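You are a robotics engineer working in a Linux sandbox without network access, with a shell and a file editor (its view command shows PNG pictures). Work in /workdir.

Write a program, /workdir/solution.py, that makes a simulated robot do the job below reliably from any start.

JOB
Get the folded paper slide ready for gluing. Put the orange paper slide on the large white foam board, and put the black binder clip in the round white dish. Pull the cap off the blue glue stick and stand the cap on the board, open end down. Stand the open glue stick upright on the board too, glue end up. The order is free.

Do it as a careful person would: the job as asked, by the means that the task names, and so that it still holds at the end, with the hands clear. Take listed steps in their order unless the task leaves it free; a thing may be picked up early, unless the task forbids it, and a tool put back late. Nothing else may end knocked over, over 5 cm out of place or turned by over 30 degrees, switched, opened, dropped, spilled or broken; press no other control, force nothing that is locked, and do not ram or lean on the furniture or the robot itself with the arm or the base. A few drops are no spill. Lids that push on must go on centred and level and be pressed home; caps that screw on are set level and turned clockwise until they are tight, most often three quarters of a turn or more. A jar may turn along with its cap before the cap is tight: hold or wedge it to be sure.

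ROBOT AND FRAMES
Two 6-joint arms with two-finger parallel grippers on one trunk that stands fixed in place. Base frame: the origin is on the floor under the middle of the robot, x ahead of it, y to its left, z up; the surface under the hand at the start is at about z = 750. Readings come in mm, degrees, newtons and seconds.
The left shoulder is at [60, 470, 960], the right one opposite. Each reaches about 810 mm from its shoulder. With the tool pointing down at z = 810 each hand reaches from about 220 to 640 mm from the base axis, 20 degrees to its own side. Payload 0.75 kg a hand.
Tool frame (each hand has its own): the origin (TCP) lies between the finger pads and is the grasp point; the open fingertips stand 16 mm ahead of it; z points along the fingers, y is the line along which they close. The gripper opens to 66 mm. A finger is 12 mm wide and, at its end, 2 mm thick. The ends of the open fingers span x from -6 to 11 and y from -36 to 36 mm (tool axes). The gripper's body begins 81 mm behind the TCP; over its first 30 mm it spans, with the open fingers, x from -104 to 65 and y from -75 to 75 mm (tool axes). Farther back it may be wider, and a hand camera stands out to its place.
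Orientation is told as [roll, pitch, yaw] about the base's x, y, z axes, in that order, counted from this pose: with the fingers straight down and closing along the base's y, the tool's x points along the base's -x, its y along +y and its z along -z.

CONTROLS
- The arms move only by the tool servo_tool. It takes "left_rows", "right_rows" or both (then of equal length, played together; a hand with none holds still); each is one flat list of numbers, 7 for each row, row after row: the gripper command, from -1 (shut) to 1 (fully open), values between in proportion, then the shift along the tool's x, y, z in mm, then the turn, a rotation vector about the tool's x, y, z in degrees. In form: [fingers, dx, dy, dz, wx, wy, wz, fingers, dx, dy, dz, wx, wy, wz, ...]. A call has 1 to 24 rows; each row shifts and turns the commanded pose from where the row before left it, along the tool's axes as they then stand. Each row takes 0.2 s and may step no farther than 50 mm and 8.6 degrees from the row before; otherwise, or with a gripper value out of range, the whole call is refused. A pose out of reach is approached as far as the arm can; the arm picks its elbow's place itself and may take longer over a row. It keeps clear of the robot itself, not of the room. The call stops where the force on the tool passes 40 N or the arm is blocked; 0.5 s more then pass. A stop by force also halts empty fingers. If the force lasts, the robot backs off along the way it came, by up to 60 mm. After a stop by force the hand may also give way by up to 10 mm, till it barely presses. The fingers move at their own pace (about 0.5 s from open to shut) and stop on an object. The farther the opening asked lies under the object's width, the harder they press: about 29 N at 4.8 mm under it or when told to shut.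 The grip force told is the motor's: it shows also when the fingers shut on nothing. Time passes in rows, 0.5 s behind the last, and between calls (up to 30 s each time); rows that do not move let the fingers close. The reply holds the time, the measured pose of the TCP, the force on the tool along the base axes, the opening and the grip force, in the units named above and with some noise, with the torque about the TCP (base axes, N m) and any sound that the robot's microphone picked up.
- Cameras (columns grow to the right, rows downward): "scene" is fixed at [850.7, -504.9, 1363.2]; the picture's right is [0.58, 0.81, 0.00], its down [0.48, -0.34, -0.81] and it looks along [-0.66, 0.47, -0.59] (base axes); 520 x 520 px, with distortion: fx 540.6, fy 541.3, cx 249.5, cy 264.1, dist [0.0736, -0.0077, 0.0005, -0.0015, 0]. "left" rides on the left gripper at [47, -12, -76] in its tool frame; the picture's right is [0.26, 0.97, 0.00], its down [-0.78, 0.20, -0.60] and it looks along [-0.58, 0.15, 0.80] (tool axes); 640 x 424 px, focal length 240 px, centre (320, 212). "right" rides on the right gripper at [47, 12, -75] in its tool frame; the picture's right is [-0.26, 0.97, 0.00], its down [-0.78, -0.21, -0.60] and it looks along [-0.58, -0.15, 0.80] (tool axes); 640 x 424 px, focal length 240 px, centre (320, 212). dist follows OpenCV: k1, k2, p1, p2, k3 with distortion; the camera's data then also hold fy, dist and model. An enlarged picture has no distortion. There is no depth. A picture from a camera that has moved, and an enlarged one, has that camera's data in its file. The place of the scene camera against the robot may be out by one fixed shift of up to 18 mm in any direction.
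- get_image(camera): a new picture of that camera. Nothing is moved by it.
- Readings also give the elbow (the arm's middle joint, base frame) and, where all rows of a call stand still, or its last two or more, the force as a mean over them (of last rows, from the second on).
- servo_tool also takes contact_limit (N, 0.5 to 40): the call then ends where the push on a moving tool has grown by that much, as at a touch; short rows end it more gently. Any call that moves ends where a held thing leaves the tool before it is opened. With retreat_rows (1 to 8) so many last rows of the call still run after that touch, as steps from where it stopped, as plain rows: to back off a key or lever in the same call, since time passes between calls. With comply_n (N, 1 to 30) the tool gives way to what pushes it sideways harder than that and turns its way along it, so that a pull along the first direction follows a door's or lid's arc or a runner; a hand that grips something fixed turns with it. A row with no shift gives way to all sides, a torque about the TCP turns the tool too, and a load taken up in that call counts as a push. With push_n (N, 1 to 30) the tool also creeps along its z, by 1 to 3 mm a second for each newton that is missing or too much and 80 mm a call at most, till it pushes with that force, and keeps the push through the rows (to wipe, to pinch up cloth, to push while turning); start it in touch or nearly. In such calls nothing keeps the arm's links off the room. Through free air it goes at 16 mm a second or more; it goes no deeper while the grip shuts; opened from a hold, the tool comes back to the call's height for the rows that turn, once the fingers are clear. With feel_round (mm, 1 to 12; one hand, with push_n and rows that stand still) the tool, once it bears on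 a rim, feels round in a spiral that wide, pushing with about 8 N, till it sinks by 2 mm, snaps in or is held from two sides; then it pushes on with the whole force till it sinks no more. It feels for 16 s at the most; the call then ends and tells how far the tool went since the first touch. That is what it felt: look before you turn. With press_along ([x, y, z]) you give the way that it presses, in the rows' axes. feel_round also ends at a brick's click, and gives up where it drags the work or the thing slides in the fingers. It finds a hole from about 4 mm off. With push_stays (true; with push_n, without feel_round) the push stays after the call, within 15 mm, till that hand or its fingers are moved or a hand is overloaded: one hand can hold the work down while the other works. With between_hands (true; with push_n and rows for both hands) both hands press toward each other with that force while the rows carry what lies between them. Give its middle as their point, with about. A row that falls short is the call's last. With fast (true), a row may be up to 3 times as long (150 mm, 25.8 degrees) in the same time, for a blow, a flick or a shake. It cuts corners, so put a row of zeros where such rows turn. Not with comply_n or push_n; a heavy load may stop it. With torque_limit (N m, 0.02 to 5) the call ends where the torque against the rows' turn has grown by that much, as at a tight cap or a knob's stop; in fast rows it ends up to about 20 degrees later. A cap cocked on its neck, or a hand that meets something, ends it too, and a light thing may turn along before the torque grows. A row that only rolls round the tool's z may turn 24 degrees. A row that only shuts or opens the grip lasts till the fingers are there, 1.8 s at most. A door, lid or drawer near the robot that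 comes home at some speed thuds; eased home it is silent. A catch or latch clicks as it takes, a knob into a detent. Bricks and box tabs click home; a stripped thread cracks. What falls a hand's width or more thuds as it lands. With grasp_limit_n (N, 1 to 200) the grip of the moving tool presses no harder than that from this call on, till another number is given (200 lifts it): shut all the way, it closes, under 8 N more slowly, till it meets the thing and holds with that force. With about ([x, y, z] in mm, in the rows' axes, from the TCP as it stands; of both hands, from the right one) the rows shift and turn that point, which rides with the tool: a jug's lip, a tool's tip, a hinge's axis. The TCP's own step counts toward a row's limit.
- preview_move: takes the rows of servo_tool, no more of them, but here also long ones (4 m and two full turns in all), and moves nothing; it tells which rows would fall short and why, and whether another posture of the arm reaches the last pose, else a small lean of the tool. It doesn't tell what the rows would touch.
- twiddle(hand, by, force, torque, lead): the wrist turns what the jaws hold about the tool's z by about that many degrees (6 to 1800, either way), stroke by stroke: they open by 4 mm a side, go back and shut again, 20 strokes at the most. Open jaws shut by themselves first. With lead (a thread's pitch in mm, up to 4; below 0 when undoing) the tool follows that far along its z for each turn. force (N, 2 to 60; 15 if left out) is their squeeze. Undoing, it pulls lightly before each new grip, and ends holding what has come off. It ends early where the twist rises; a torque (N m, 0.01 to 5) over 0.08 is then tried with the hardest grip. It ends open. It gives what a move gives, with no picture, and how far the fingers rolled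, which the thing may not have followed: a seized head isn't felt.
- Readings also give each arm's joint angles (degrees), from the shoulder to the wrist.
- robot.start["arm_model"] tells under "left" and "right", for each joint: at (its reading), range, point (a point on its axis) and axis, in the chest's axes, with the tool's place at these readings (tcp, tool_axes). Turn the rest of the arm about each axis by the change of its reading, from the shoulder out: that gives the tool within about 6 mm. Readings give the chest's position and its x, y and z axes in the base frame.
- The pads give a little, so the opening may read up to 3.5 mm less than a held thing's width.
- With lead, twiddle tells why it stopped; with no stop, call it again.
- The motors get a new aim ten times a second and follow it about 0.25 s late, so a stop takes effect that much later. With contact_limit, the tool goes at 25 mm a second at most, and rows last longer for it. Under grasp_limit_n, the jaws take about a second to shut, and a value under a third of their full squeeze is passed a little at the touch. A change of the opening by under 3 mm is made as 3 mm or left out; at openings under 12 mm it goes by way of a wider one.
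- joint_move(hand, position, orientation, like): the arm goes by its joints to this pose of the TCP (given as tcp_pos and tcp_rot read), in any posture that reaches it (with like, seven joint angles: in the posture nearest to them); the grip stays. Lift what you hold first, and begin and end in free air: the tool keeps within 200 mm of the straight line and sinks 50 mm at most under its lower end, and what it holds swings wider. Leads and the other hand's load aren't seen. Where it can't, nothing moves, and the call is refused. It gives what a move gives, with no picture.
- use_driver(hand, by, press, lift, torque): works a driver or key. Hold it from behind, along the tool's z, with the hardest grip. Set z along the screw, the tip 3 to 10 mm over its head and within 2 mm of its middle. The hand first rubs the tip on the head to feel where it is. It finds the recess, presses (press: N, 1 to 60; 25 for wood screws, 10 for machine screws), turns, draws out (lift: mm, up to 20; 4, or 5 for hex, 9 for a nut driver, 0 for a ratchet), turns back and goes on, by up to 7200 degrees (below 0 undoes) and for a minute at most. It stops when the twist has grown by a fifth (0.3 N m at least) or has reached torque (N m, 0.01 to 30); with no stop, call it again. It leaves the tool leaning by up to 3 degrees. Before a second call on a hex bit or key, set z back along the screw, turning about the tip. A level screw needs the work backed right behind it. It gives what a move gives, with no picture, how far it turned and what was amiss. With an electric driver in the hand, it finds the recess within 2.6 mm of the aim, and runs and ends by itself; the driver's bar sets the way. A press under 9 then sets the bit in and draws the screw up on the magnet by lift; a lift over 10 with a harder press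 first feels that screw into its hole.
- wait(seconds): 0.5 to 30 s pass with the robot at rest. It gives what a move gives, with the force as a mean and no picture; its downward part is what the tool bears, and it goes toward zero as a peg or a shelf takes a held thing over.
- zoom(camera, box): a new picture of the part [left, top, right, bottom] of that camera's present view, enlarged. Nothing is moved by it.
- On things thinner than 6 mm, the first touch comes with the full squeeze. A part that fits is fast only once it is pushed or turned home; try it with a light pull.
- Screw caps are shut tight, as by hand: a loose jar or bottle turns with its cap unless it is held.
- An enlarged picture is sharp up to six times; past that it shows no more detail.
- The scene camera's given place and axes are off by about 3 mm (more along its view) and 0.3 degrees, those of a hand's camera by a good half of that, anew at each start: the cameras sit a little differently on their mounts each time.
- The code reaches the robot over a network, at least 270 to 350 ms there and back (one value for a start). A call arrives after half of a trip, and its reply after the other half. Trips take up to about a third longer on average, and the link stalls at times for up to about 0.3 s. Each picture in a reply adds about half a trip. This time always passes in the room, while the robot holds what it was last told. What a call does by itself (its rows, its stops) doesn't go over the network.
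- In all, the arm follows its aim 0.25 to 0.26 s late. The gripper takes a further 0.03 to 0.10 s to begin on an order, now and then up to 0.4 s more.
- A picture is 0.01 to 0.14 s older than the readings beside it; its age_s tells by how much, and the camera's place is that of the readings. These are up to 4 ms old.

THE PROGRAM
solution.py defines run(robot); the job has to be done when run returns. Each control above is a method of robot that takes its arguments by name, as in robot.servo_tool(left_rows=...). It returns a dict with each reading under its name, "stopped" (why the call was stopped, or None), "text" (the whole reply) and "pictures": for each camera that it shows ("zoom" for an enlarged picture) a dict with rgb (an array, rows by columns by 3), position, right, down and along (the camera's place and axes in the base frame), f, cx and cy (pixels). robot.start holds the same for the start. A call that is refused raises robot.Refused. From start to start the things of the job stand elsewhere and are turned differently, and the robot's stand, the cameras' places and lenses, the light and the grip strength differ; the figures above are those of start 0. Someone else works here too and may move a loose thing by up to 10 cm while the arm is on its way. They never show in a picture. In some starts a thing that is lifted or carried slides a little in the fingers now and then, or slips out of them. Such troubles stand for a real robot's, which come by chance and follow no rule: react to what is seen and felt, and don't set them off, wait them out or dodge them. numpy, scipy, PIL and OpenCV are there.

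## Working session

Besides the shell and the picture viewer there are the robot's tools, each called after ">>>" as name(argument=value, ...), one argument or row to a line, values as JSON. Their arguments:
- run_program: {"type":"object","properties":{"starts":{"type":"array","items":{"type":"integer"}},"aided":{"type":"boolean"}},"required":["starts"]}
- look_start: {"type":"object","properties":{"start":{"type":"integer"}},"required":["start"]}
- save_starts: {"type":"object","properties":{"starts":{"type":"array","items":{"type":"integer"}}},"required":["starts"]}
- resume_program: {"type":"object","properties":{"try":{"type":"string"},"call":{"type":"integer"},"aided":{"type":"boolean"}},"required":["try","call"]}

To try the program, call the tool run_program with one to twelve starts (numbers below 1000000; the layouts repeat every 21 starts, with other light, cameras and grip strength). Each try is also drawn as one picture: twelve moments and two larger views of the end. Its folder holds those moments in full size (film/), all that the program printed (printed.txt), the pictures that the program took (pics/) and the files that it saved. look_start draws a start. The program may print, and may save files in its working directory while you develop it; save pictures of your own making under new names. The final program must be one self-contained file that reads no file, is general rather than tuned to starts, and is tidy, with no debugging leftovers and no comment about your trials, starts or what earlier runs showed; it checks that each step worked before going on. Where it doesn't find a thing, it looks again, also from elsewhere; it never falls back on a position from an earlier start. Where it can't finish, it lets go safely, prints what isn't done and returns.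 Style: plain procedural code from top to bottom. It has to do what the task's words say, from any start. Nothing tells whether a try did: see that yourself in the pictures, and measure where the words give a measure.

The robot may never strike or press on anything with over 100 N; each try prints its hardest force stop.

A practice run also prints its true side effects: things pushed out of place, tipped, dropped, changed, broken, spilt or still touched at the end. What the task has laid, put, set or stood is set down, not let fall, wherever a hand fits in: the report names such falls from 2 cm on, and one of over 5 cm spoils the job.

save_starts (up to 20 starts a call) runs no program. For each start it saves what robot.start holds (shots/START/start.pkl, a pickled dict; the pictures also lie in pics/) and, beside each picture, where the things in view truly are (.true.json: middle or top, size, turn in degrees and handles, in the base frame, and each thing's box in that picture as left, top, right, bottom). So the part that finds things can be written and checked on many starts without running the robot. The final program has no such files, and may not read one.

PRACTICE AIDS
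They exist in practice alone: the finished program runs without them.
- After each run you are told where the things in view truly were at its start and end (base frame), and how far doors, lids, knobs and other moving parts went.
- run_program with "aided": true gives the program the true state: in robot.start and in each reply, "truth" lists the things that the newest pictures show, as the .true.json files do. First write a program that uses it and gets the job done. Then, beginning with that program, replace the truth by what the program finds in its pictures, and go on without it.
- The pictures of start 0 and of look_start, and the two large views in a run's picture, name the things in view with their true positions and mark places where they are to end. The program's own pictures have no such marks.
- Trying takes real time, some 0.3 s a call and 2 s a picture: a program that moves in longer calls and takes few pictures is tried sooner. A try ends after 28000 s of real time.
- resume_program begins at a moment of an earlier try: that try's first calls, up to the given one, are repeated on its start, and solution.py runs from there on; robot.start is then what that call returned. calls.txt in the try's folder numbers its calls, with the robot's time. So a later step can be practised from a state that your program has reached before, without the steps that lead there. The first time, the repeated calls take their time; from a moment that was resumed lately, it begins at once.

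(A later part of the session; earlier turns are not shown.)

```bash
cd /workdir && cat build.sh && cat src/dev_wrap.py && cat src/10_base.py
```

```text
#!/bin/bash
cat src/[0-9]*.py ${1:+src/$1} > solution.py


import pickle,traceback
STATE=[];VIEWS=[];LOG=[]
def note(*a):
    def f(x):
        if isinstance(x,tuple) and len(x)==2 and isinstance(x[0],np.ndarray): return '%s y%.0f up%.1f'%(np.round(x[0],1),heading_of(x[1][:,0] if x[1][2,2]>.5 else x[1][:,2]),x[1][2,2])
        if isinstance(x,np.ndarray): return str(np.round(x,1 if abs(x).max()>1 else 2))
        return '%.2f'%x if isinstance(x,float) else str(x)
    LOG.append('%.0f v%d '%(STATE[0]['now']['clock'],len(VIEWS)-1)+' '.join(f(x) for x in a))
_print=print
def print(*a):
    note('PRINT',*a);_print(*a)
_snap=snap
def snap(state,camera):
    for w in VIEWS[-8:-3]: w.pop('colours',None)
    v=_snap(state,camera);VIEWS.append(v);v['cal']=state['calibration'];v['places']=dict(state['places']);v['held']=state[camera]['held'] if camera!='scene' else None;return v
_look=look
def look(state,hand):
    v=_look(state,hand);v['cal']=state['calibration']
    if not v['matched']: note('unmatched')
    return v
_run=run
def run(robot):
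    np.set_printoptions(suppress=True,linewidth=200)
    try: _run(robot)
    finally:
        open('log.txt','w').write('\n'.join(LOG)+'\n')
        pickle.dump(dict(V=[{k:x for k,x in v.items() if k!='colours'} for v in VIEWS],T={},start=dict(robot.start),S={k:v for k,v in STATE[0].items() if k!='robot'}),open('data.pkl','wb'))
"""Get the folded paper slide ready for gluing.

The hands' true poses are found by matching the table's grain in the hand cameras against a map of it
from the scene camera. Things are found by colour and measured by fitting their outlines.
Units are millimetres and degrees; places are in the base frame.
"""
import itertools

import cv2
import numpy as np
from scipy.optimize import least_squares
from scipy.spatial.transform import Rotation

HANDS = ("left", "right")
TABLE = 750.0
UP = np.array([0.0, 0.0, 1.0])
FINGERS_DOWN = np.diag([-1.0, 1.0, -1.0])
JOINTS = [0, 1, 3, 4, 5, 6]         # the third joint of the readings does not move
WIDE = 66.0                         # full opening
PAD = np.array([3.0, 0.0, 8.0])     # middle of the finger pads in tool axes
HAND_LENGTH = 200.0                 # wrist to TCP
REACH = 592.0                       # shoulder to wrist, short of a stretched arm
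CLEAR = TABLE + 135.0               # TCP height that passes over all things
LOOK_BACK = 110.0                   # from how far back along the fingers a thing is first measured
PLINTH = (182.0, 836.0)             # front and top of the robot's own plinth
STIFFNESS = np.array([200, 230, 350, 90, 100, 30.0])    # of the joints, in N m a radian

# The parts of the job, by the thing that each is about.
PARTS = {"open stick": "standing the open glue stick on the board", "cap": "standing the cap on the board",
         "slide": "putting the slide on the board", "clip": "putting the clip in the dish"}
# For each thing: its width between the fingers, their opening before and after, and how high it is carried.
WIDTH = {"shut stick": 19.5, "open stick": 19, "cap": 19.5, "slide": 0, "clip": 31}
OPENING = {"shut stick": 44, "open stick": 44, "cap": 40, "slide": 16, "clip": 44}
CARRY_HEIGHT = {"shut stick": 10, "open stick": 10, "cap": 10, "slide": 25, "clip": 20}
# How far from its foot a round thing is gripped, standing and lying.
GRIP_HEIGHT = {"shut stick": 75, "open stick": 42, "cap": 15}
LYING_GRIP = {"shut stick": 46, "open stick": 40, "cap": 14}
# Where the things may go on the board, the best place first.
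STICK_SPOTS = [(x, y) for y in (-80, -95, -55) for x in (0, -35, 35)]
CAP_SPOTS = [(x, y) for y in (-30, -5, -60, -90, 30) for x in (0, 45, -45)]
SLIDE_SPOTS = [(0, 58), (0, 70), (0, 40), (0, 0), (0, -55)]
DESTINATION = {"shut stick": ("board", STICK_SPOTS), "open stick": ("board", STICK_SPOTS), "cap": ("board", CAP_SPOTS),
               "slide": ("board", SLIDE_SPOTS), "clip": ("dish", [(0, 0)])}

# Calibration vector: scene camera shift and turn, then for each arm its joint offsets, the sag of four
# joints, and a shift and turn of the tool.
SCENE_PART = slice(0, 6)
ARM_PART = {"left": slice(6, 22), "right": slice(22, 38)}
NO_ERROR = np.zeros(16)
ARM_SPREAD = [2, 1, 1, 4, 2.5, 4] + [1] * 4 + [2] * 3 + [0.3] * 3
CALIBRATION_SPREAD = np.array([12] * 3 + [0.35] * 3 + ARM_SPREAD * 2, float)
ARM_DRIFT = np.array([0] * 10 + [0.5] * 3 + [0.08] * 3)
MAP_BOX = (130, 800, -540, 540)     # x and y range of the table's map, one pixel a millimetre

# The corners of a shut finger's two convex parts, in tool axes.
BLADE = [(8, 0.4, 18.5), (-2.6, 0.4, 18.5), (-27, 6.5, -56.5), (20.6, 6.5, -41.5), (18.5, 24.3, -34.5), (-27, 24, -56.5)]
KNUCKLE = [(x, y, z) for x, z in ((22, -40), (30, -47), (29, -58), (24, -72), (-27, -72), (-27, -56)) for y in (5, 24)]


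class Failed(Exception):
    """A step did not work out."""


# ---------------------------------------------------------------- geometry and kinematics

def turn(vector):
    """Rotation matrix of a rotation vector."""
    return cv2.Rodrigues(np.radians(np.asarray(vector, float)))[0]


def turn_between(a, b):
    """Rotation vector, in base axes, that takes the axes a to the axes b."""
    return Rotation.from_matrix(b @ a.T).as_rotvec(degrees=True)


def swing(a, b):
    """The least turn that takes the direction a to the direction b."""
    axis = np.cross(a, b)
    angle = np.degrees(np.arctan2(np.linalg.norm(axis), np.dot(a, b)))
    if np.linalg.norm(axis) < 1e-6:
        axis = np.cross(a, [1, 2, 3])
    return turn(axis / np.linalg.norm(axis) * angle)


def attitude(heading, tilt=0.0, lean=0.0):
    """Tool axes: the fingers point down, tilted toward the heading and leaning to its left."""
    return turn([0, 0, heading]) @ turn([lean, 0, 0]) @ turn([0, -tilt, 0]) @ FINGERS_DOWN


def level(heading):
    return np.array([np.cos(np.radians(heading)), np.sin(np.radians(heading)), 0.0])


def heading_of(vector):
    return np.degrees(np.arctan2(vector[1], vector[0]))


def wrap(angle, period=360.0):
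    return (angle + period / 2) % period - period / 2


def at_height(point, z):
    return np.array([point[0], point[1], z], float)


def apart(a, b):
    """Distance on the table."""
    return float(np.hypot(a[0] - b[0], a[1] - b[1]))


def chain(arm, q):
    """TCP, tool axes and Jacobian (per radian) of the ideal arm."""
    rot, shift, axes, points = np.eye(3), np.zeros(3), [], []
    for axis, point, angle in zip(arm["axis"], arm["point"], q - arm["zero"]):
        axes.append(rot @ axis)
        points.append(rot @ point + shift)
        step = turn(axis * angle)
        shift = shift + rot @ (point - step @ point)
        rot = rot @ step
    tcp = rot @ arm["tcp"] + shift
    return tcp, rot @ arm["axes"], np.vstack([np.cross(axes, tcp - np.array(points)).T, np.transpose(axes)])


def forward(arm, q, error=NO_ERROR):
    """TCP, tool axes and Jacobian at the read joint angles q, for an arm with the given errors."""
    tcp, axes, jacobian = chain(arm, q)
    if not error.any():
        return tcp, axes, jacobian
    bent = q + error[:6]
    bent[1:5] += error[6:10] * jacobian[2, 1:5] / 500
    tcp, axes, jacobian = chain(arm, bent)
    return tcp + axes @ error[10:13], axes @ turn(error[13:]), jacobian


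def inverse(arm, tcp, axes, seed, error=NO_ERROR):
    """Joint angles near the seed for a tool pose, or None."""
    q, weight = np.array(seed, float), np.array([1, 1, 1, 200, 200, 200.0])
    for _ in range(40):
        p, r, jacobian = forward(arm, q, error)
        miss = weight * np.r_[tcp - p, np.radians(turn_between(r, axes))]
        if np.abs(miss).max() < 0.02:
            return q
        a = jacobian * weight[:, None]
        step = np.linalg.solve(a.T @ a + 4 * np.eye(6), a.T @ miss)
        q += np.degrees(step * min(1.0, 0.3 / np.abs(step).max()))
    return None


def new_arm(start, hand):
    model, chest = start["arm_model"][hand], np.array(start["chest position"], float)
    axis = np.array(model["axis"], float)[JOINTS]
    arm = {"axis": axis / np.linalg.norm(axis, axis=1)[:, None],
           "point": np.array(model["point"], float)[JOINTS] + chest,
           "zero": np.array(model["at"], float)[JOINTS],
           "range": np.array(model["range"], float)[JOINTS],
           "tcp": np.array(model["tcp"], float) + chest,
           "axes": Rotation.from_matrix(np.transpose(model["tool_axes"])).as_matrix(),
           "play": np.zeros((2, 6)), "opening": WIDE, "matches": 0, "held": None, "aim_known": True, "bad_poses": []}
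    arm["shoulder"] = arm["point"][1]
    tcp, axes = read_pose(start, hand)
    picture = start["pictures"][hand]
    arm["camera_place"] = axes.T @ (picture["position"] - tcp)
    arm["camera_axes"] = axes.T @ camera_axes(picture)
    arm["camera_shift"] = np.zeros(3)
    arm["q"] = inverse(arm, tcp, axes, arm["zero"])
    arm["aim"] = arm["q"].copy()
    return arm


def read_pose(reply, hand):
    rot = Rotation.from_euler("xyz", reply[hand + "_tcp_rot"], degrees=True).as_matrix()
    return np.array(reply[hand + "_tcp_pos"], float), rot @ FINGERS_DOWN


def new_state(robot):
    """All that the program knows: the robot's readings, its calibration and where the things are."""
    state = {"robot": robot, "now": robot.start, "calibration": np.zeros(38),
             "covariance": np.diag(CALIBRATION_SPREAD ** 2), "places": {}, "lost": {}, "laid": set(),
             "opened": False, "tries": dict.fromkeys(PARTS, 10)}
    for hand in HANDS:
        state[hand] = new_arm(robot.start, hand)
    return state


def error_of(state, hand):
    return state["calibration"][ARM_PART[hand]]


def pose_of(state, hand):
    """Where the hand truly is."""
    return forward(state[hand], state[hand]["q"], error_of(state, hand))[:2]


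def posture_for(state, hand, tcp, axes):
    """Joint angles for a true tool pose, clear of the joints' limits and of a straight wrist, or None."""
    arm = state[hand]
    wrist = tcp - HAND_LENGTH * axes[:, 2]
    if not 200 < np.linalg.norm(wrist - arm["shoulder"]) < REACH:
        return None
    side = arm["axis"][0][2]
    bearing = heading_of(wrist - arm["shoulder"])
    heading = heading_of(np.cross(axes[:, 1], UP))
    q = np.array([side * bearing, 35, 80, 0, 65, side * wrap(bearing - heading)])
    upright = attitude(heading)
    for share in (0.0, 0.4, 0.7, 1.0):
        between = turn(share * turn_between(upright, axes)) @ upright
        q = inverse(arm, wrist + HAND_LENGTH * between[:, 2], between, q, error_of(state, hand))
        if q is None:
            return None
    inside = np.all(q > arm["range"][:, 0] + 6) and np.all(q < arm["range"][:, 1] - 6)
    return q if inside and q[4] > 14 else None


# ---------------------------------------------------------------- moving

def take_readings(state, reply):
    state["now"] = reply
    for hand in HANDS:
        seed = np.array(reply[hand + "_joint angles"], float)[JOINTS]
        q = inverse(state[hand], *read_pose(reply, hand), seed)
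        state[hand]["q"] = seed if q is None else q


def play_of(arm, q):
    """By how much each joint's aim has to lead it, backward and forward, to overcome its friction."""
    tcp, axes, _ = chain(arm, q)
    lever = apart(tcp - HAND_LENGTH * axes[:, 2], arm["shoulder"])
    usual = np.array([[-0.2, 0.65 - 0.0048 * lever, -0.45, -0.25, -0.3, -0.25], [0.2, 0.72, 0.45, 0.25, 0.3, 0.25]])
    return usual + arm["play"]


def rows_through(arm, aims):
    """Rows that take the commanded pose through these joint aims."""
    rows, (tcp, axes, _) = [], chain(arm, arm["aim"])
    for aim in aims:
        goal, goal_axes, _ = chain(arm, aim)
        shift, spin = goal - tcp, turn_between(axes, goal_axes)
        count = int(max(np.linalg.norm(shift) / 48, np.linalg.norm(spin) / 8.3)) + 1
        for _ in range(count):
            rows.append([2 * arm["opening"] / WIDE - 1, *(axes.T @ shift / count), *(axes.T @ spin / count)])
            axes = turn(spin / count) @ axes
        tcp = goal
    return rows


def lose(state, hand):
    """Note that the held thing has slipped out, and where to look for it."""
    name, state[hand]["held"] = state[hand]["held"][0], None
    state["places"].pop(name, None)
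    state["lost"][name] = at_height(pose_of(state, hand)[0], TABLE)
    raise Failed("the %s has slipped out" % name)


def send(state, aims, **options):
    """Command each named hand's joint aims in turn. Tells whether no arm was stopped or fell short."""
    rows = {hand: rows_through(state[hand], aims[hand]) for hand in aims}
    for first in range(0, max(map(len, rows.values())), 24):
        flat = {hand + "_rows": np.ravel(rows[hand][first:first + 24]).tolist() for hand in aims}
        reply = state["robot"].servo_tool(**flat, **options)
        take_readings(state, reply)
        if reply["stopped"] or any("out of reach" in key for key in reply):
            print("a move ended early:", reply["stopped"] or "out of reach")
            for hand in aims:
                state[hand].update(aim=state[hand]["q"].copy(), aim_known=False)
            for hand in aims:
                if state[hand]["held"] and "(%s hand): the held thing left" % hand in (reply["stopped"] or ""):
                    lose(state, hand)
            return False
    for hand in aims:
        state[hand]["aim"] = np.array(aims[hand][-1])
    return True


def follow(state, hand, path, learn=True):
    """Move through joint postures, each joint's aim leading it by its play."""
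    arm = state[hand]
    lead, way, last, aims = arm["aim"] - arm["q"], np.zeros(6), arm["q"], []
    for q in path:
        moving = np.abs(q - last) > [0.03, 0.035, 0.06, 0.15, 0.12, 0.2]
        way = np.where(moving, np.sign(q - last), way)
        last = np.where(moving, q, last)
        play = play_of(arm, q)
        aims.append(last + np.where(way > 0, play[1], np.where(way < 0, play[0], lead)))
    if not send(state, {hand: aims + aims[-1:]}):
        raise Failed("the %s hand could not finish a move" % hand)
    if learn and not arm["aim_known"]:
        arm.update(aim=arm["aim"] + arm["q"] - last, aim_known=True)
    elif learn:
        surprise = np.clip(last - arm["q"], -0.6, 0.6) * (way != 0)
        arm["play"] += surprise * np.array([np.where(way < 0, 0.55, 0.25), np.where(way > 0, 0.55, 0.25)])


def line(state, hand, tcp, axes=None, step=20.0, learn=True):
    """Move the TCP along a straight line, by so many millimetres a row."""
    arm = state[hand]
    start, start_axes = pose_of(state, hand)
    spin = np.zeros(3) if axes is None else turn_between(start_axes, axes)
    count = int(max(np.linalg.norm(tcp - start) / step, np.linalg.norm(spin) / (step / 4))) + 1
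    q, path = arm["q"], []
    for share in np.arange(1, count + 1) / count:
        q = inverse(arm, start + share * (tcp - start), turn(share * spin) @ start_axes, q, error_of(state, hand))
        if q is None:
            raise Failed("a place is out of the %s hand's reach" % hand)
        path.append(q)
    follow(state, hand, path, learn)


def settle(state, hand, tcp, axes, within):
    """Work off what the joints' friction leaves of a move. What will not go is an obstacle, and is not kept as play."""
    arm, play = state[hand], state[hand]["play"].copy()
    for _ in range(6):
        here, here_axes, jacobian = forward(arm, arm["q"], error_of(state, hand))
        if np.linalg.norm(turn_between(here_axes, axes)) > 1.3 or np.linalg.norm(tcp - here) > 8:
            line(state, hand, tcp, axes)
        elif np.linalg.norm(tcp - here) > within:
            change = np.degrees(np.linalg.solve(jacobian[:3, :3], tcp - here))
            follow(state, hand, [arm["q"] + np.r_[change, 0, 0, 0]])
        else:
            return
    if np.linalg.norm(tcp - pose_of(state, hand)[0]) > within + 1:
        arm["play"] = play


def travel(state, hand, tcp, axes):
    """Go to a far pose: up, across above all things, and down."""
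    arm, error = state[hand], error_of(state, hand)
    here, here_axes = pose_of(state, hand)
    if here[2] < CLEAR - 10:
        line(state, hand, at_height(here, CLEAR), here_axes, step=30)
    above = at_height(tcp, max(tcp[2], CLEAR))
    goal = posture_for(state, hand, above, axes)
    if goal is None:
        raise Failed("a place is out of the %s hand's reach" % hand)
    start, path = arm["q"], []
    count = int(np.max(np.abs(goal - start) / [4, 4, 5, 7, 7, 7])) + 1
    for share in np.arange(1, count + 1) / count:
        q = start + share * (goal - start)
        p, r, _ = forward(arm, q, error)
        if p[2] < CLEAR - 10:
            raised = inverse(arm, at_height(p, CLEAR - 10), r, q, error)
            q = q if raised is None else raised
        path.append(q)
    follow(state, hand, path)
    if tcp[2] < above[2]:
        line(state, hand, tcp, axes)


def grip(state, hand, opening, force=200.0):
    """Open or shut the fingers with the arm at rest. Returns the opening that they come to."""
    arm = state[hand]
    arm["opening"] = opening
    send(state, {hand: [arm["aim"]] * 3}, grasp_limit_n=force)
    return state["now"][hand + "_opening"]


# ---------------------------------------------------------------- cameras

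def camera_axes(picture):
    return Rotation.from_matrix(np.column_stack([picture["right"], picture["down"], picture["along"]])).as_matrix()


def camera_of(state, view, calibration=None):
    """True place and axes of the camera that took a view."""
    calibration = state["calibration"] if calibration is None else calibration
    if view["camera"] == "scene":
        error = calibration[SCENE_PART]
        return view["position"] + error[:3], turn(error[3:]) @ camera_axes(view)
    arm = state[view["camera"]]
    tcp, axes, _ = forward(arm, view["q"], calibration[ARM_PART[view["camera"]]])
    return tcp + axes @ (arm["camera_place"] + arm["camera_shift"]), axes @ arm["camera_axes"]


def project(view, camera, points):
    """Pixels of points; those behind the camera land far outside the picture."""
    local = (np.asarray(points) - camera[0]) @ camera[1]
    depth = np.maximum(local[..., 2], 1.0)
    x, y = local[..., 0] / depth, local[..., 1] / depth
    if "dist" in view:
        k1, k2, p1, p2, k3 = view["dist"]
        r = np.minimum(x * x + y * y, 2.0)
        gain = 1 + r * (k1 + r * (k2 + r * k3))
        x, y = x * gain + 2 * p1 * x * y + p2 * (r + 2 * x * x), y * gain + p1 * (r + 2 * y * y) + 2 * p2 * x * y
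    pixels = np.stack([view["cx"] + view["f"] * x, view["cy"] + view.get("fy", view["f"]) * y], -1)
    return np.where(local[..., 2:] > 1, np.clip(pixels, -2e4, 2e4), -2e4)


def rays_of(view, camera, pixels):
    pixels = np.asarray(pixels, float).reshape(-1, 1, 2)
    matrix = np.array([[view["f"], 0, view["cx"]], [0, view.get("fy", view["f"]), view["cy"]], [0, 0, 1]])
    flat = cv2.undistortPoints(pixels, matrix, np.array(view.get("dist", [0.0] * 5), float))[:, 0]
    return np.c_[flat, np.ones(len(flat))] @ camera[1].T


def meet_level(origin, rays, z=TABLE):
    """Where rays meet a level plane; those that never do land far away."""
    return origin + rays * ((z - origin[2]) / np.minimum(rays[..., 2:], -1e-3))


def as_view(state, camera, picture):
    """A picture with its camera's name and, for a hand's camera, the arm's posture."""
    view = dict(picture, camera=camera)
    if camera != "scene":
        arm = state[camera]
        axes = camera_axes(picture) @ arm["camera_axes"].T
        q = inverse(arm, picture["position"] - axes @ arm["camera_place"], axes, arm["q"])
        arm["q"] = view["q"] = arm["q"] if q is None else q
        view["opening"] = state["now"][camera + "_opening"]
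        view["mount"] = (arm["camera_place"] + arm["camera_shift"], arm["camera_axes"])
    return view


def snap(state, camera):
    return as_view(state, camera, state["robot"].get_image(camera=camera)["pictures"][camera])


def zoom(state, camera, box):
    reply = state["robot"].zoom(camera=camera, box=[int(round(value)) for value in box])
    return as_view(state, camera, reply["pictures"]["zoom"])


# ---------------------------------------------------------------- calibration on the table's grain

def table_grid(box):
    x, y = np.meshgrid(np.arange(box[0], box[1]), np.arange(box[2], box[3]), indexing="ij")
    return np.stack([x, y, np.full(x.shape, TABLE)], -1).astype(np.float32)


def grain_of(view, camera, points):
    """The table's fine pattern at a grid of points, scaled to even contrast; zero where no table shows."""
    pixels = project(view, camera, points).astype(np.float32)
    image = cv2.remap(view["rgb"], pixels[..., 0], pixels[..., 1], cv2.INTER_LINEAR)
    hue, saturation, value = cv2.split(cv2.cvtColor(cv2.GaussianBlur(image, (0, 0), 1), cv2.COLOR_RGB2HSV))
    wood = (hue > 4) & (hue < 30) & (saturation > 25) & (saturation < 140) & (value > 45)
    wood = cv2.erode(wood.astype(np.uint8), np.ones((7, 7), np.uint8)).astype(np.float32)
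    grey = np.log(cv2.cvtColor(image, cv2.COLOR_RGB2GRAY).astype(np.float32) + 5)

    def blur(values, width):
        return cv2.GaussianBlur(values * wood, (0, 0), width) / (cv2.GaussianBlur(wood, (0, 0), width) + 1e-4)

    fine = blur(grey, 0.8) - blur(grey, 2.5)
    return wood * fine / np.sqrt(blur(fine * fine, 6) + 1e-6)


def map_table(state):
    """Map the table's grain from enlarged scene pictures, by the scene camera's given place."""
    scene = state["robot"].start["pictures"]["scene"]
    given = (scene["position"], camera_axes(scene))
    size = scene["rgb"].shape[0]
    work = project(scene, given, table_grid((230, 660, -400, 420))[::10, ::10]).reshape(-1, 2)
    work = work[np.all((work > 0) & (work < size), axis=1)]
    side, grid = size * 0.3, table_grid(MAP_BOX)
    low, high = work.min(0), work.max(0)
    corners = [np.linspace(a, max(a, b - side), int(np.ceil((b - a) / side))) for a, b in zip(low, high)]
    total, count = np.zeros(grid.shape[:2], np.float32), np.zeros(grid.shape[:2], np.float32)
    for left in np.minimum(corners[0], size - side):
        for top in np.minimum(corners[1], size - side):
            if np.all((work > [left, top]) & (work < [left + side, top + side]), axis=1).sum() > 100:
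                grain = grain_of(zoom(state, "scene", [left, top, left + side, top + side]), given, grid)
                total += grain
                count += grain != 0
    state["map"] = total / np.maximum(count, 1)


def map_to_table(state, points, calibration):
    """Where points of the map truly lie."""
    given, error = state["robot"].start["pictures"]["scene"]["position"], calibration[SCENE_PART]
    return meet_level(given + error[:3], (points - given) @ turn(error[3:]).T)


def match_grain(state, view, calibration, search):
    """Pixels of a hand's view and the points of the map that show the same grain."""
    half, table_map = 16, state["map"]
    camera = camera_of(state, view, calibration)
    grid = table_grid(MAP_BOX)
    points = map_to_table(state, grid, calibration)
    grain = grain_of(view, camera, points)
    coarseness = np.sum((points - camera[0]) ** 2, axis=-1) / (camera[0][2] - TABLE) / view["f"]
    seen, found, edge = [], [], half + search
    for i in range(edge, grain.shape[0] - edge, 14):
        for j in range(edge, grain.shape[1] - edge, 14):
            if coarseness[i, j] > 2.2 or grain[i, j] == 0:
                continue
            patch, around = grain[i - half:i + half, j - half:j + half], table_map[i - edge:i + edge, j - edge:j + edge]
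            if np.mean(patch != 0) < 0.85 or np.mean(around != 0) < 0.4:
                continue
            score = cv2.matchTemplate(around, patch, cv2.TM_CCORR) / patch.size
            a, b = np.unravel_index(score.argmax(), score.shape)
            if 0 < a < 2 * search and 0 < b < 2 * search and score[a, b] > 0.25:
                fine = [(s[2] - s[0]) / (4 * s[1] - 2 * s[0] - 2 * s[2] + 1e-9)
                        for s in (score[a - 1:a + 2, b], score[a, b - 1:b + 2])]
                seen.append(points[i, j])
                found.append(grid[i, j] + [a + fine[0] - search, b + fine[1] - search, 0])
    if len(seen) < 12:
        return None
    seen, found = np.array(seen), np.array(found)
    agree = cv2.findHomography(seen[:, :2], found[:, :2], cv2.RANSAC, 2.0, maxIters=5000)[1]
    if agree is None or agree.sum() < max(12, 0.4 * len(seen)):
        return None
    agree = agree.ravel() > 0
    return project(view, camera, seen[agree]), found[agree]


def first_match(state, view):
    """A rough match of the grain. For an arm that is hardly known yet, several errors of the wrist are tried."""
    if state[view["camera"]]["matches"] >= 3:
        return match_grain(state, view, state["calibration"], 22)
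    for wrist in sorted(itertools.product((0, -6, 6), (0, -4, 4), (0, -6, 6)), key=np.linalg.norm):
        guess = state["calibration"].copy()
        guess[ARM_PART[view["camera"]]][3:6] += wrist
        match = match_grain(state, view, guess, 45)
        if match is not None:
            return match
    return None


def calibrate(state, view):
    """Update the calibration from a hand's view (an iterated Kalman step). Tells whether the grain matched."""
    prior, covariance = state["calibration"], state["covariance"].copy()
    part = ARM_PART[view["camera"]]
    covariance[part, part] += np.diag(ARM_DRIFT ** 2)
    root = np.linalg.cholesky(covariance)
    calibration = prior
    for fine in (False, True):
        match = match_grain(state, view, calibration, 4) if fine else first_match(state, view)
        if match is None:
            return False
        pixels, points = match
        weight = 2 * min(1.0, np.sqrt(30 / len(points)))

        def misses(scaled):
            guess = prior + root @ scaled
            camera = camera_of(state, view, guess)
            gap = meet_level(camera[0], rays_of(view, camera, pixels)) - map_to_table(state, points, guess)
            return np.r_[weight * gap[:, :2].ravel(), scaled]

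        fit = least_squares(misses, np.linalg.solve(root, calibration - prior), method="lm", x_scale=1.0)
        calibration = prior + root @ fit.x
    if np.sum(fit.x ** 2) > 80:
        return False
    state[view["camera"]]["matches"] += 1
    state["calibration"] = calibration
    state["covariance"] = root @ np.linalg.inv(fit.jac.T @ fit.jac) @ root.T
    return True


def look(state, hand):
    """A new view from a hand's camera, which also serves the calibration."""
    view = snap(state, hand)
    view["matched"] = calibrate(state, view)
    return view
```

```bash
cd /workdir && cat src/20_vision.py src/25_things.py
```

```text
# ---------------------------------------------------------------- outlines

def colours_of(view):
    """Masks of the things' colours, judged against the wood of the table."""
    if "colours" not in view:
        red, green, blue = cv2.split(np.log(cv2.GaussianBlur(view["rgb"].astype(np.float32), (0, 0), 0.6) + 8))
        full = np.log(255)      # where only the red is burnt out, the green tells how red it is
        red = np.where((red > full) & (green < full), np.maximum(red, blue + 1.85 * (green - blue)), red)
        light, warmth = (red + green + blue) / 3, red - blue
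        wood = (warmth > 0.15) & (warmth < 0.8) & (red - green > 0.2 * warmth) & (light > 4.2)
        light = light - (np.median(light[wood]) if wood.mean() > 0.02 else 5.0)
        warmth = warmth - (np.median(warmth[wood]) if wood.mean() > 0.02 else 0.42)
        darkness = -(light + np.maximum(warmth, 0)) * (warmth > -0.72)
        view["colours"] = {"orange": (warmth > np.maximum(0.27 - 0.6 * light, 0.07)) & (red - green > 0.25 * (red - blue)),
                           "blue": warmth < -0.72,
                           "black": darkness > 0.8,
                           "pale": (warmth < -0.2) & (warmth > -0.72) & (light > -0.9),
                           "white": (warmth < -0.32) & (warmth > -0.72) & (light > -0.4) | (np.minimum(red, blue) > full),
                           "wood": (np.abs(warmth) < 0.15) & (light > -0.6),
                           "dim": light < -0.5, "hollow": light < -1.55,
                           "light": light, "warmth": warmth, "darkness": darkness}
    return view["colours"]


def filled(mask, crack=3):
    """A mask with its cracks and holes closed."""
    closed = cv2.morphologyEx(mask.astype(np.uint8), cv2.MORPH_CLOSE, np.ones((crack, crack), np.uint8))
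    return cv2.drawContours(closed, cv2.findContours(closed, cv2.RETR_EXTERNAL, cv2.CHAIN_APPROX_SIMPLE)[0], -1, 1, -1)


def finger_parts(opening):
    """Convex parts of both fingers in tool axes: the two blades first."""
    return [np.array(part) * [1, side, 1] + [0, side * opening / 2, 0] for part in (BLADE, KNUCKLE) for side in (-1, 1)]


def hull_of(view, camera, points):
    pixels = project(view, camera, points)
    return pixels[cv2.convexHull(pixels.astype(np.float32), returnPoints=False)[:, 0]]


def outside_by(hull, pixels):
    """How far pixels lie outside a convex outline; below zero inside."""
    along = np.roll(hull, -1, axis=0) - hull
    normals = along[:, ::-1] * [1, -1] / (np.linalg.norm(along, axis=1, keepdims=True) + 1e-9)
    return np.max(pixels @ normals.T - np.sum(hull * normals, axis=1), axis=1)


def open_sight(view):
    """Mask of what the camera's own fingers do not hide."""
    sight = np.ones(view["rgb"].shape[:2], np.uint8)
    if "mount" in view:
        for part in finger_parts(view["opening"]):
            cv2.fillConvexPoly(sight, np.int32(hull_of(view, view["mount"], part)), 0)
        sight = cv2.erode(sight, np.ones((2 * int(view["f"] / 60) + 1,) * 2, np.uint8))
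    return sight > 0


def paint(view, camera, parts, pixels, softness):
    """How much of a thing's colour shows at these pixels. Its parts are (points, coloured), each convex."""
    shade = np.zeros(len(pixels))
    for points, coloured in sorted(parts, key=lambda part: -np.linalg.norm(part[0].mean(0) - camera[0])):
        cover = 0.5 - 0.5 * np.tanh(0.85 * outside_by(hull_of(view, camera, points), pixels) / softness)
        shade += cover * (coloured - shade)
    return shade


def window_round(view, camera, parts, margin, count):
    """An even sample of the pixels round a thing, which of them are in the picture, and the thing's size in pixels."""
    limit = np.array(view["rgb"].shape[1::-1])
    pixels = np.clip(project(view, camera, np.vstack([points for points, coloured in parts if coloured])), -limit, 2 * limit)
    size = np.sqrt(np.prod(np.ptp(pixels, axis=0)) + 1)
    low, high = np.int32(pixels.min(0) - margin * size - 2), np.int32(pixels.max(0) + margin * size + 2)
    step = max(1, int(np.sqrt(np.prod(high - low) / count)))
    pixels = np.mgrid[low[0]:high[0]:step, low[1]:high[1]:step].reshape(2, -1).T
    return pixels, np.all((pixels >= 0) & (pixels < limit), axis=1), size


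def edge_of(sight, parts, blur):
    """Pixels along the edge of a thing as it is thought to be, how much of its colour they show, and how softly."""
    view, camera, mask, seen = sight
    pixels, inside, size = window_round(view, camera, parts, 0.2, 12000)
    softness = max(0.8, min(blur * size, 7.0), 0.012 * size)
    weight = cv2.GaussianBlur(seen.astype(np.float32), (0, 0), softness)
    shown = cv2.GaussianBlur((mask & seen).astype(np.float32), (0, 0), softness) / (weight + 1e-6)
    pixels = pixels[inside]
    pixels = pixels[seen[pixels[:, 1], pixels[:, 0]]]
    pixels = pixels[np.abs(paint(view, camera, parts, pixels, 2 * softness) - 0.5) < 0.48]
    pixels = pixels[::len(pixels) // 900 + 1]
    return pixels, shown[pixels[:, 1], pixels[:, 0]], softness


def overlap_of(sights, parts, least_seen):
    """How well a thing and the masks of its colour overlap, from 0 to 1, if at least such a share of it is seen."""
    both = either = whole = 0
    for view, camera, mask, seen in sights:
        pixels, inside, _ = window_round(view, camera, parts, 0.15, 3000)
        due = paint(view, camera, parts, pixels, 0.3) > 0.5
        columns, rows = (pixels * inside[:, None]).T
        shown, visible = mask[rows, columns], seen[rows, columns] & inside
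        both += np.mean(due & shown & visible)
        either += np.mean((due | shown) & visible)
        whole += np.mean(due)
    return both / max(either, least_seen * whole, 1e-6)


def fit_outline(sights, parts_at, guess, blurs=(0.06, 0.0), stay=0.01, least_seen=0.5):
    """Fit the figures that place a thing to sights of it, each (view, camera, mask of its colour, mask of what is seen).

    The figures stay near the guess with the given weight. Returns them and the overlap.
    """
    for blur in blurs:
        edges = [edge_of(sight, parts_at(guess), blur) for sight in sights]
        if sum(len(pixels) for pixels, _, _ in edges) < 20:
            return guess, 0.0

        def misses(change):
            parts = parts_at(guess + change)
            return np.concatenate([paint(*sight[:2], parts, pixels, softness) - shown
                                   for sight, (pixels, shown, softness) in zip(sights, edges)] + [stay * change])

        guess = guess + least_squares(misses, np.zeros(len(guess)), method="lm", x_scale=1.0, ftol=1e-3,
                                      max_nfev=20 * len(guess)).x
    return guess, overlap_of(sights, parts_at(guess), least_seen)


def fit_fingers(state, hand, views):
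    """Find how far a hand's camera sits from its given place, by where the open fingertips show."""
    view = views[0]
    mask = np.all([colours_of(other)["dim"] for other in views], axis=0)
    tips = np.zeros(mask.shape, np.uint8)
    for blade in finger_parts(view["opening"])[:2]:
        cv2.fillConvexPoly(tips, np.int32(hull_of(view, view["mount"], 0.6 * blade[:2].mean(0) + 0.4 * blade)), 1)
    seen = cv2.dilate(tips, np.ones((21, 21), np.uint8)) > 0
    solid = cv2.morphologyEx(mask.astype(np.uint8), cv2.MORPH_CLOSE, np.ones((15, 15), np.uint8)) > 0

    def blades(shift):
        return [(blade - shift, True) for blade in finger_parts(view["opening"])[:2]]

    shift, _ = fit_outline([(view, view["mount"], solid, seen)], blades, np.zeros(3), (0.02, 0.0))
    if np.linalg.norm(shift) < 11:
        state[hand]["camera_shift"] = shift


# ---------------------------------------------------------------- the things

def drum(radius, low, high, top_radius=None):
    ring = np.array([level(angle) for angle in range(0, 360, 15)])
    return np.vstack([ring * radius + low * UP, ring * (top_radius or radius) + high * UP])


def mirrored(corners):
    return np.array([(x, side * y, z) for x, y, z in corners for side in (-1, 1)], float)


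# Each thing's colour and its convex parts as (corners, coloured), from the middle of its foot. The main part is first.
TUBE = [(drum(10, 0, 12), False), (drum(10, 12, 17), True), (drum(10, 17, 53), False)]
SHAPES = {
    "board": ("white", [(mirrored([(x, 120, z) for x in (-85, 85) for z in (0, 5)]), True)]),
    "dish": ("pale", [(drum(42, 0, 46, 44.5), True)]),
    "slide": ("orange", [(mirrored([(-63, 14, 0), (-64.5, 19.5, 8.5), (36, 14, 16), (34.5, 19, 24.5)]), True),
                         (mirrored([(36, 14, 16), (46, 14, 0), (58, 14, 0), (57, 14, 16)]), True)]),
    "clip": ("black", [(mirrored([(-9.5, 16, 0), (-9.5, 16, 2), (9.5, 16, 0), (7.5, 16, 13.5)]), True)]),
    "shut stick": ("blue", [(drum(10.2, 53, 83, 10.5), True)] + TUBE),
    "open stick": ("blue", [(drum(10, 53, 70, 8.2), True), (drum(6.5, 69.9, 70), False)] + TUBE),
    "cap": ("blue", [(drum(10.5, 0, 23), True)]),
}
CLIP_WIRES = mirrored([(9, 7, 0), (20, 8, 0), (28, 5, 0), (12, 7, 14), (22, 6, 24)])
ROUND = ("shut stick", "open stick", "cap")
STANDING, LYING = np.eye(3), turn([0, 90, 0])
WORK_BOX = (200, 700, -470, 420)
BLACK_DEPTHS = (0.6, 0.8, 1.0, 1.2)


def placed(name, point, axes):
    return [(corners @ axes.T + point, coloured) for corners, coloured in SHAPES[name][1]]


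def corners_of(name, point, axes):
    parts = [corners for corners, _ in SHAPES[name][1]] + ([CLIP_WIRES] if name == "clip" else [])
    return np.vstack(parts) @ axes.T + point


def middle_of(name, place):
    return place[0] + place[1] @ SHAPES[name][1][0][0].mean(0)


def stands(place):
    return place[1][2, 2] > 0.9


def lies(place):
    return abs(place[1][2, 2]) < 0.5


def on_board(state, points, margin=0.0):
    board = state["places"].get("board")
    return board is not None and bool(np.all(np.abs((points - board[0]) @ board[1])[..., :2] < [85 - margin, 120 - margin]))


def in_dish(state, point):
    return "dish" in state["places"] and apart(point, state["places"]["dish"][0]) < 36


def ground_at(state, name, point):
    """Height of what a thing rests on at this place."""
    if name != "board" and on_board(state, point):
        return TABLE + 5
    return TABLE + 8 if name == "clip" and in_dish(state, point) else TABLE


def covered_by(view, camera, corners):
    """Mask of a convex body."""
    return cv2.fillConvexPoly(np.zeros(view["rgb"].shape[:2], np.uint8), np.int32(hull_of(view, camera, corners)), 1) > 0


def grown(corners, factor):
    return corners.mean(0) + factor * (corners - corners.mean(0))


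def stands_out(view, camera, corners):
    """Whether a body shows much darker than what is round it, as shade does not; from 0 to 1."""
    darkness, body = colours_of(view)["darkness"], covered_by(view, camera, corners)
    border = covered_by(view, camera, grown(corners, 1.5)) & ~body & open_sight(view)
    if not (body.any() and border.any()):
        return 0.0
    return np.clip((np.median(darkness[body]) - np.percentile(darkness[border], 70)) / 0.45, 0, 1)


def sights_of(state, view, name):
    """What a view shows of a thing's colour, and where it can tell. Black is taken at several depths, as shade comes near it."""
    colours, camera, seen = colours_of(view), camera_of(state, view), open_sight(view)
    twin = {"cap": "open stick", "open stick": "cap"}.get(name)
    if twin in state["places"]:
        for corners, coloured in placed(twin, *state["places"][twin]):
            seen &= ~covered_by(view, camera, grown(corners, 1.35 if coloured else 1.0))
    if name == "board":
        seen &= colours["white"] | ~(colours["pale"] | colours["black"])
    masks = [colours[SHAPES[name][0]]]
    if name == "cap":
        masks = [masks[0] | colours["hollow"] & (cv2.dilate(np.uint8(masks[0]), np.ones((21, 21), np.uint8)) > 0)]
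    if name == "clip":
        masks = [filled(colours["darkness"] * seen > depth, 5 if "mount" in view else 3) > 0 for depth in BLACK_DEPTHS]
    return [(view, camera, mask & seen, seen) for mask in masks]


def fit_resting(state, sights, name, point, rest, blurs=(0.06, 0.0)):
    """Fit a thing that rests with about these axes, its main part near a point. Returns its place and the overlap."""
    corners = corners_of(name, np.zeros(3), rest)
    ground = ground_at(state, name, point - middle_of(name, (0, rest)) + corners.mean(0)) - corners[:, 2].min()
    fallen = lies((point, rest))

    def place(figures):
        axes = turn([0, 0, figures[2]]) @ rest if len(figures) > 2 else rest
        return at_height(figures[:2] - middle_of(name, (0, axes))[:2], ground), axes

    figures = np.r_[point[:2], [0.0] if fallen or name not in ROUND else []]
    figures, overlap = fit_outline(sights, lambda guess: placed(name, *place(guess)), figures, blurs,
                                   least_seen=0.85 if fallen else 0.6)
    if name == "clip" and blurs:
        overlap *= stands_out(*sights[0][:2], placed(name, *place(figures))[0][0])
    return place(figures), overlap - (0.06 / len(sights) if fallen else 0)


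def fit_likeliest(state, sights, name, starts, count):
    """Fits from the few of these starts, each (point, axes), that overlap best as they are."""
    ranked = sorted(starts, key=lambda start: -fit_resting(state, sights, name, *start, ())[1])
    return [fit_resting(state, sights, name, *start) for start in ranked[:count]]


def blob_place(view, camera, body, middle, area):
    """The place on the table where a body would show as this blob, or None. A flat view tells the range by size."""
    ray, centre = rays_of(view, camera, middle)[0], body.mean(0)

    def area_at(point):
        return cv2.contourArea(hull_of(view, camera, body - centre + point).astype(np.float32))

    point = meet_level(camera[0], ray, TABLE + centre[2])
    if ray[2] > -0.25 * np.linalg.norm(ray):
        point = camera[0] + 300 * ray * np.sqrt(area_at(camera[0] + 300 * ray) / area)
    inside = WORK_BOX[0] < point[0] < WORK_BOX[1] and WORK_BOX[2] < point[1] < WORK_BOX[3]
    if inside and abs(point[2] - TABLE - centre[2]) < 25 and 0.15 < area / (area_at(point) + 1) < 2.5:
        return at_height(point, TABLE)
    return None


def spot_dish(state, view, near, within):
    """The place where a pale ring as wide and as high as the dish's rim shows best, and how much of it does."""
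    box, step, edge = WORK_BOX, 2, 50
    if near is not None:
        box, step = (near[0] - within, near[0] + within, near[1] - within, near[1] + within), 1
    grid = table_grid(np.add(box, [-edge, edge, -edge, edge]))[::step, ::step] + np.float32(46 * UP)
    pixels = project(view, camera_of(state, view), grid).astype(np.float32)
    colours = colours_of(view)
    seen = open_sight(view)
    light, warmth, pale, hidden = (cv2.remap(np.float32(layer), pixels[..., 0], pixels[..., 1], cv2.INTER_LINEAR)
                                   for layer in (colours["light"], colours["warmth"], colours["pale"] & seen, ~seen))
    edge, shown, due = edge // step, 0, 0

    def ring(layer, radius, angle):
        i, j = edge + np.int32(np.round(radius / step * level(angle)[:2]))
        return layer[i:layer.shape[0] - 2 * edge + i, j:layer.shape[1] - 2 * edge + j]

    for angle in range(0, 360, 10):
        rim = ring(light, 42.5, angle)
        outer = np.maximum(rim - ring(light, 48, angle), ring(warmth, 48, angle) - ring(warmth, 42.5, angle))
        inner = rim - ring(light, 37, angle)
        shown = shown + ring(pale, 42.5, angle) * (np.clip(outer / 0.2, 0, 1) + np.clip(inner / 0.15, 0, 1)) / 2
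        due = due + 1 - ring(hidden, 42.5, angle)
    score = shown / np.maximum(due, 24)
    i, j = np.unravel_index(cv2.GaussianBlur(score, (0, 0), 1.5 / step).argmax(), score.shape)
    return (at_height(grid[edge + i, edge + j], TABLE), STANDING), float(score[i, j])


def spot(state, views, name, near=None, within=140.0):
    """Fits of a thing to these views, anywhere on the table or near a point, as (place, overlap); the best first."""
    if name == "dish":
        return [spot_dish(state, views[0], near, within)]
    fits, rests = [], (STANDING, LYING) if name in ROUND else (STANDING,)
    for sights, rest in itertools.product(zip(*(sights_of(state, view, name) for view in views)), rests):
        body = SHAPES[name][1][0][0] @ rest.T - corners_of(name, np.zeros(3), rest)[:, 2].min() * UP
        yaws = [0] if rest is STANDING and name in ROUND else range(0, 360, 20)
        for view, camera, mask, _ in sights:
            solid = cv2.morphologyEx(filled(mask), cv2.MORPH_OPEN, np.ones((3, 3), np.uint8))
            _, _, stats, middles = cv2.connectedComponentsWithStats(solid)
            for area, middle in zip(stats[1:, cv2.CC_STAT_AREA], middles[1:]):
                point = blob_place(view, camera, body, middle, area) if area > 25 else None
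                if point is None or (name == "clip" and in_dish(state, point)):
                    continue
                if near is None or apart(point, near) < within:
                    points = [point + nearer * level(heading_of(camera[0] - point)) for nearer in (0, 6, 12, 18)]
                    starts = [(point, turn([0, 0, yaw]) @ rest) for point in points for yaw in yaws]
                    fits += fit_likeliest(state, sights, name, starts, 1 + len(yaws) // 4)
    distinct = []
    for place, overlap in sorted(fits, key=lambda fit: -fit[1]):
        if all(apart(place[0], better[0]) > 25 for better, _ in distinct):
            distinct.append((place, overlap))
    return distinct


def refit(state, view, name):
    """Fit a thing in a view, starting from its known place. Returns its place and the overlap."""
    place = state["places"][name]
    points = [middle_of(name, place) + [x, y, 0] for x in (0, -7, 7) for y in (0, -7, 7)]
    rests = [turn([0, 0, yaw]) @ place[1] for yaw in ((0, 180) if name == "clip" else (0,))]
    fits = [fit for sight in sights_of(state, view, name) for rest in rests
            for fit in fit_likeliest(state, [sight], name, [(point, rest) for point in points], 1)]
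    return max(fits, key=lambda fit: fit[1])


def right_way_round(state, views, place):
    """A cap's place, turned end for end if the black of its hollow shows so: its outline is the same both ways."""
    point, axes = place
    evidence = 0.0
    for view, (end, sign) in itertools.product(views, ((0, 1), (23, -1))):
        camera = camera_of(state, view)
        ray = point + end * axes[:, 2] - camera[0]
        facing = sign * axes[:, 2] @ ray / np.linalg.norm(ray)
        if facing > 0.2:
            black = share_of(view, camera, colours_of(view)["hollow"], drum(2, end, end, 5) @ axes.T + point)
            note("hollow", end, facing, black)
            evidence += sign * facing * (black - 0.35)
    return place if evidence >= 0 else (point + 23 * axes[:, 2], axes @ turn([180, 0, 0]))


def shows_wires(state, view):
    """Whether the clip's wires show in the dish as thin bright lines; the shade of its wall makes none."""
    camera, middle = camera_of(state, view), state["places"]["dish"][0]
    grid = table_grid((-40, 41, -40, 41)) + np.float32(at_height(middle, 14))
    pixels = project(view, camera, grid).astype(np.float32)
    light = cv2.remap(colours_of(view)["light"], pixels[..., 0], pixels[..., 1], cv2.INTER_LINEAR)
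    lines = cv2.morphologyEx(light, cv2.MORPH_TOPHAT, np.ones((7, 7), np.uint8)) > 0.25
    for z, radius in ((14, 30), (46, 36)):
        lines &= np.linalg.norm((meet_level(camera[0], grid - camera[0], TABLE + z) - middle)[..., :2], axis=-1) < radius
    note("wires", lines.sum())
    return lines.sum() > 45


def fit_held(state, view):
    """Measure how far a held round thing has slid or swung in the fingers. Returns its place in tool axes and the overlap."""
    name, (point, axes) = state[view["camera"]]["held"]
    sight = view, view["mount"], *sights_of(state, view, name)[0][2:]

    def place(figures):
        along, aside, twist = figures[0] * axes[:, 2], [0, figures[1], 0], turn([0, figures[2], 0])
        return PAD + aside + twist @ (point + along - PAD), twist @ axes

    stay = np.array([0.15, 0.15, 1.0 if name == "cap" else 0.15])
    figures, overlap = fit_outline([sight], lambda guess: placed(name, *place(guess)), np.zeros(3), stay=stay)
    return place(figures * [1, 0, 1]), overlap


def share_of(view, camera, mask, points):
    """The share of the points in open sight at which a mask is set."""
    pixels = np.int32(project(view, camera, points))
    columns, rows = pixels[np.all((pixels >= 0) & (pixels < mask.shape[::-1]), axis=1)].T
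    return mask[rows, columns][open_sight(view)[rows, columns]].sum() / max(open_sight(view)[rows, columns].sum(), 1)


def share_shown(state, view):
    """How much of the held thing's colour shows where it should."""
    name, held = state[view["camera"]]["held"]
    corners = placed(name, *held)[0][0]
    inside = np.random.default_rng(0).dirichlet(np.ones(len(corners)), 400) @ corners
    share = share_of(view, view["mount"], colours_of(view)[SHAPES[name][0]], inside)
    note("share", share)
    return share
```

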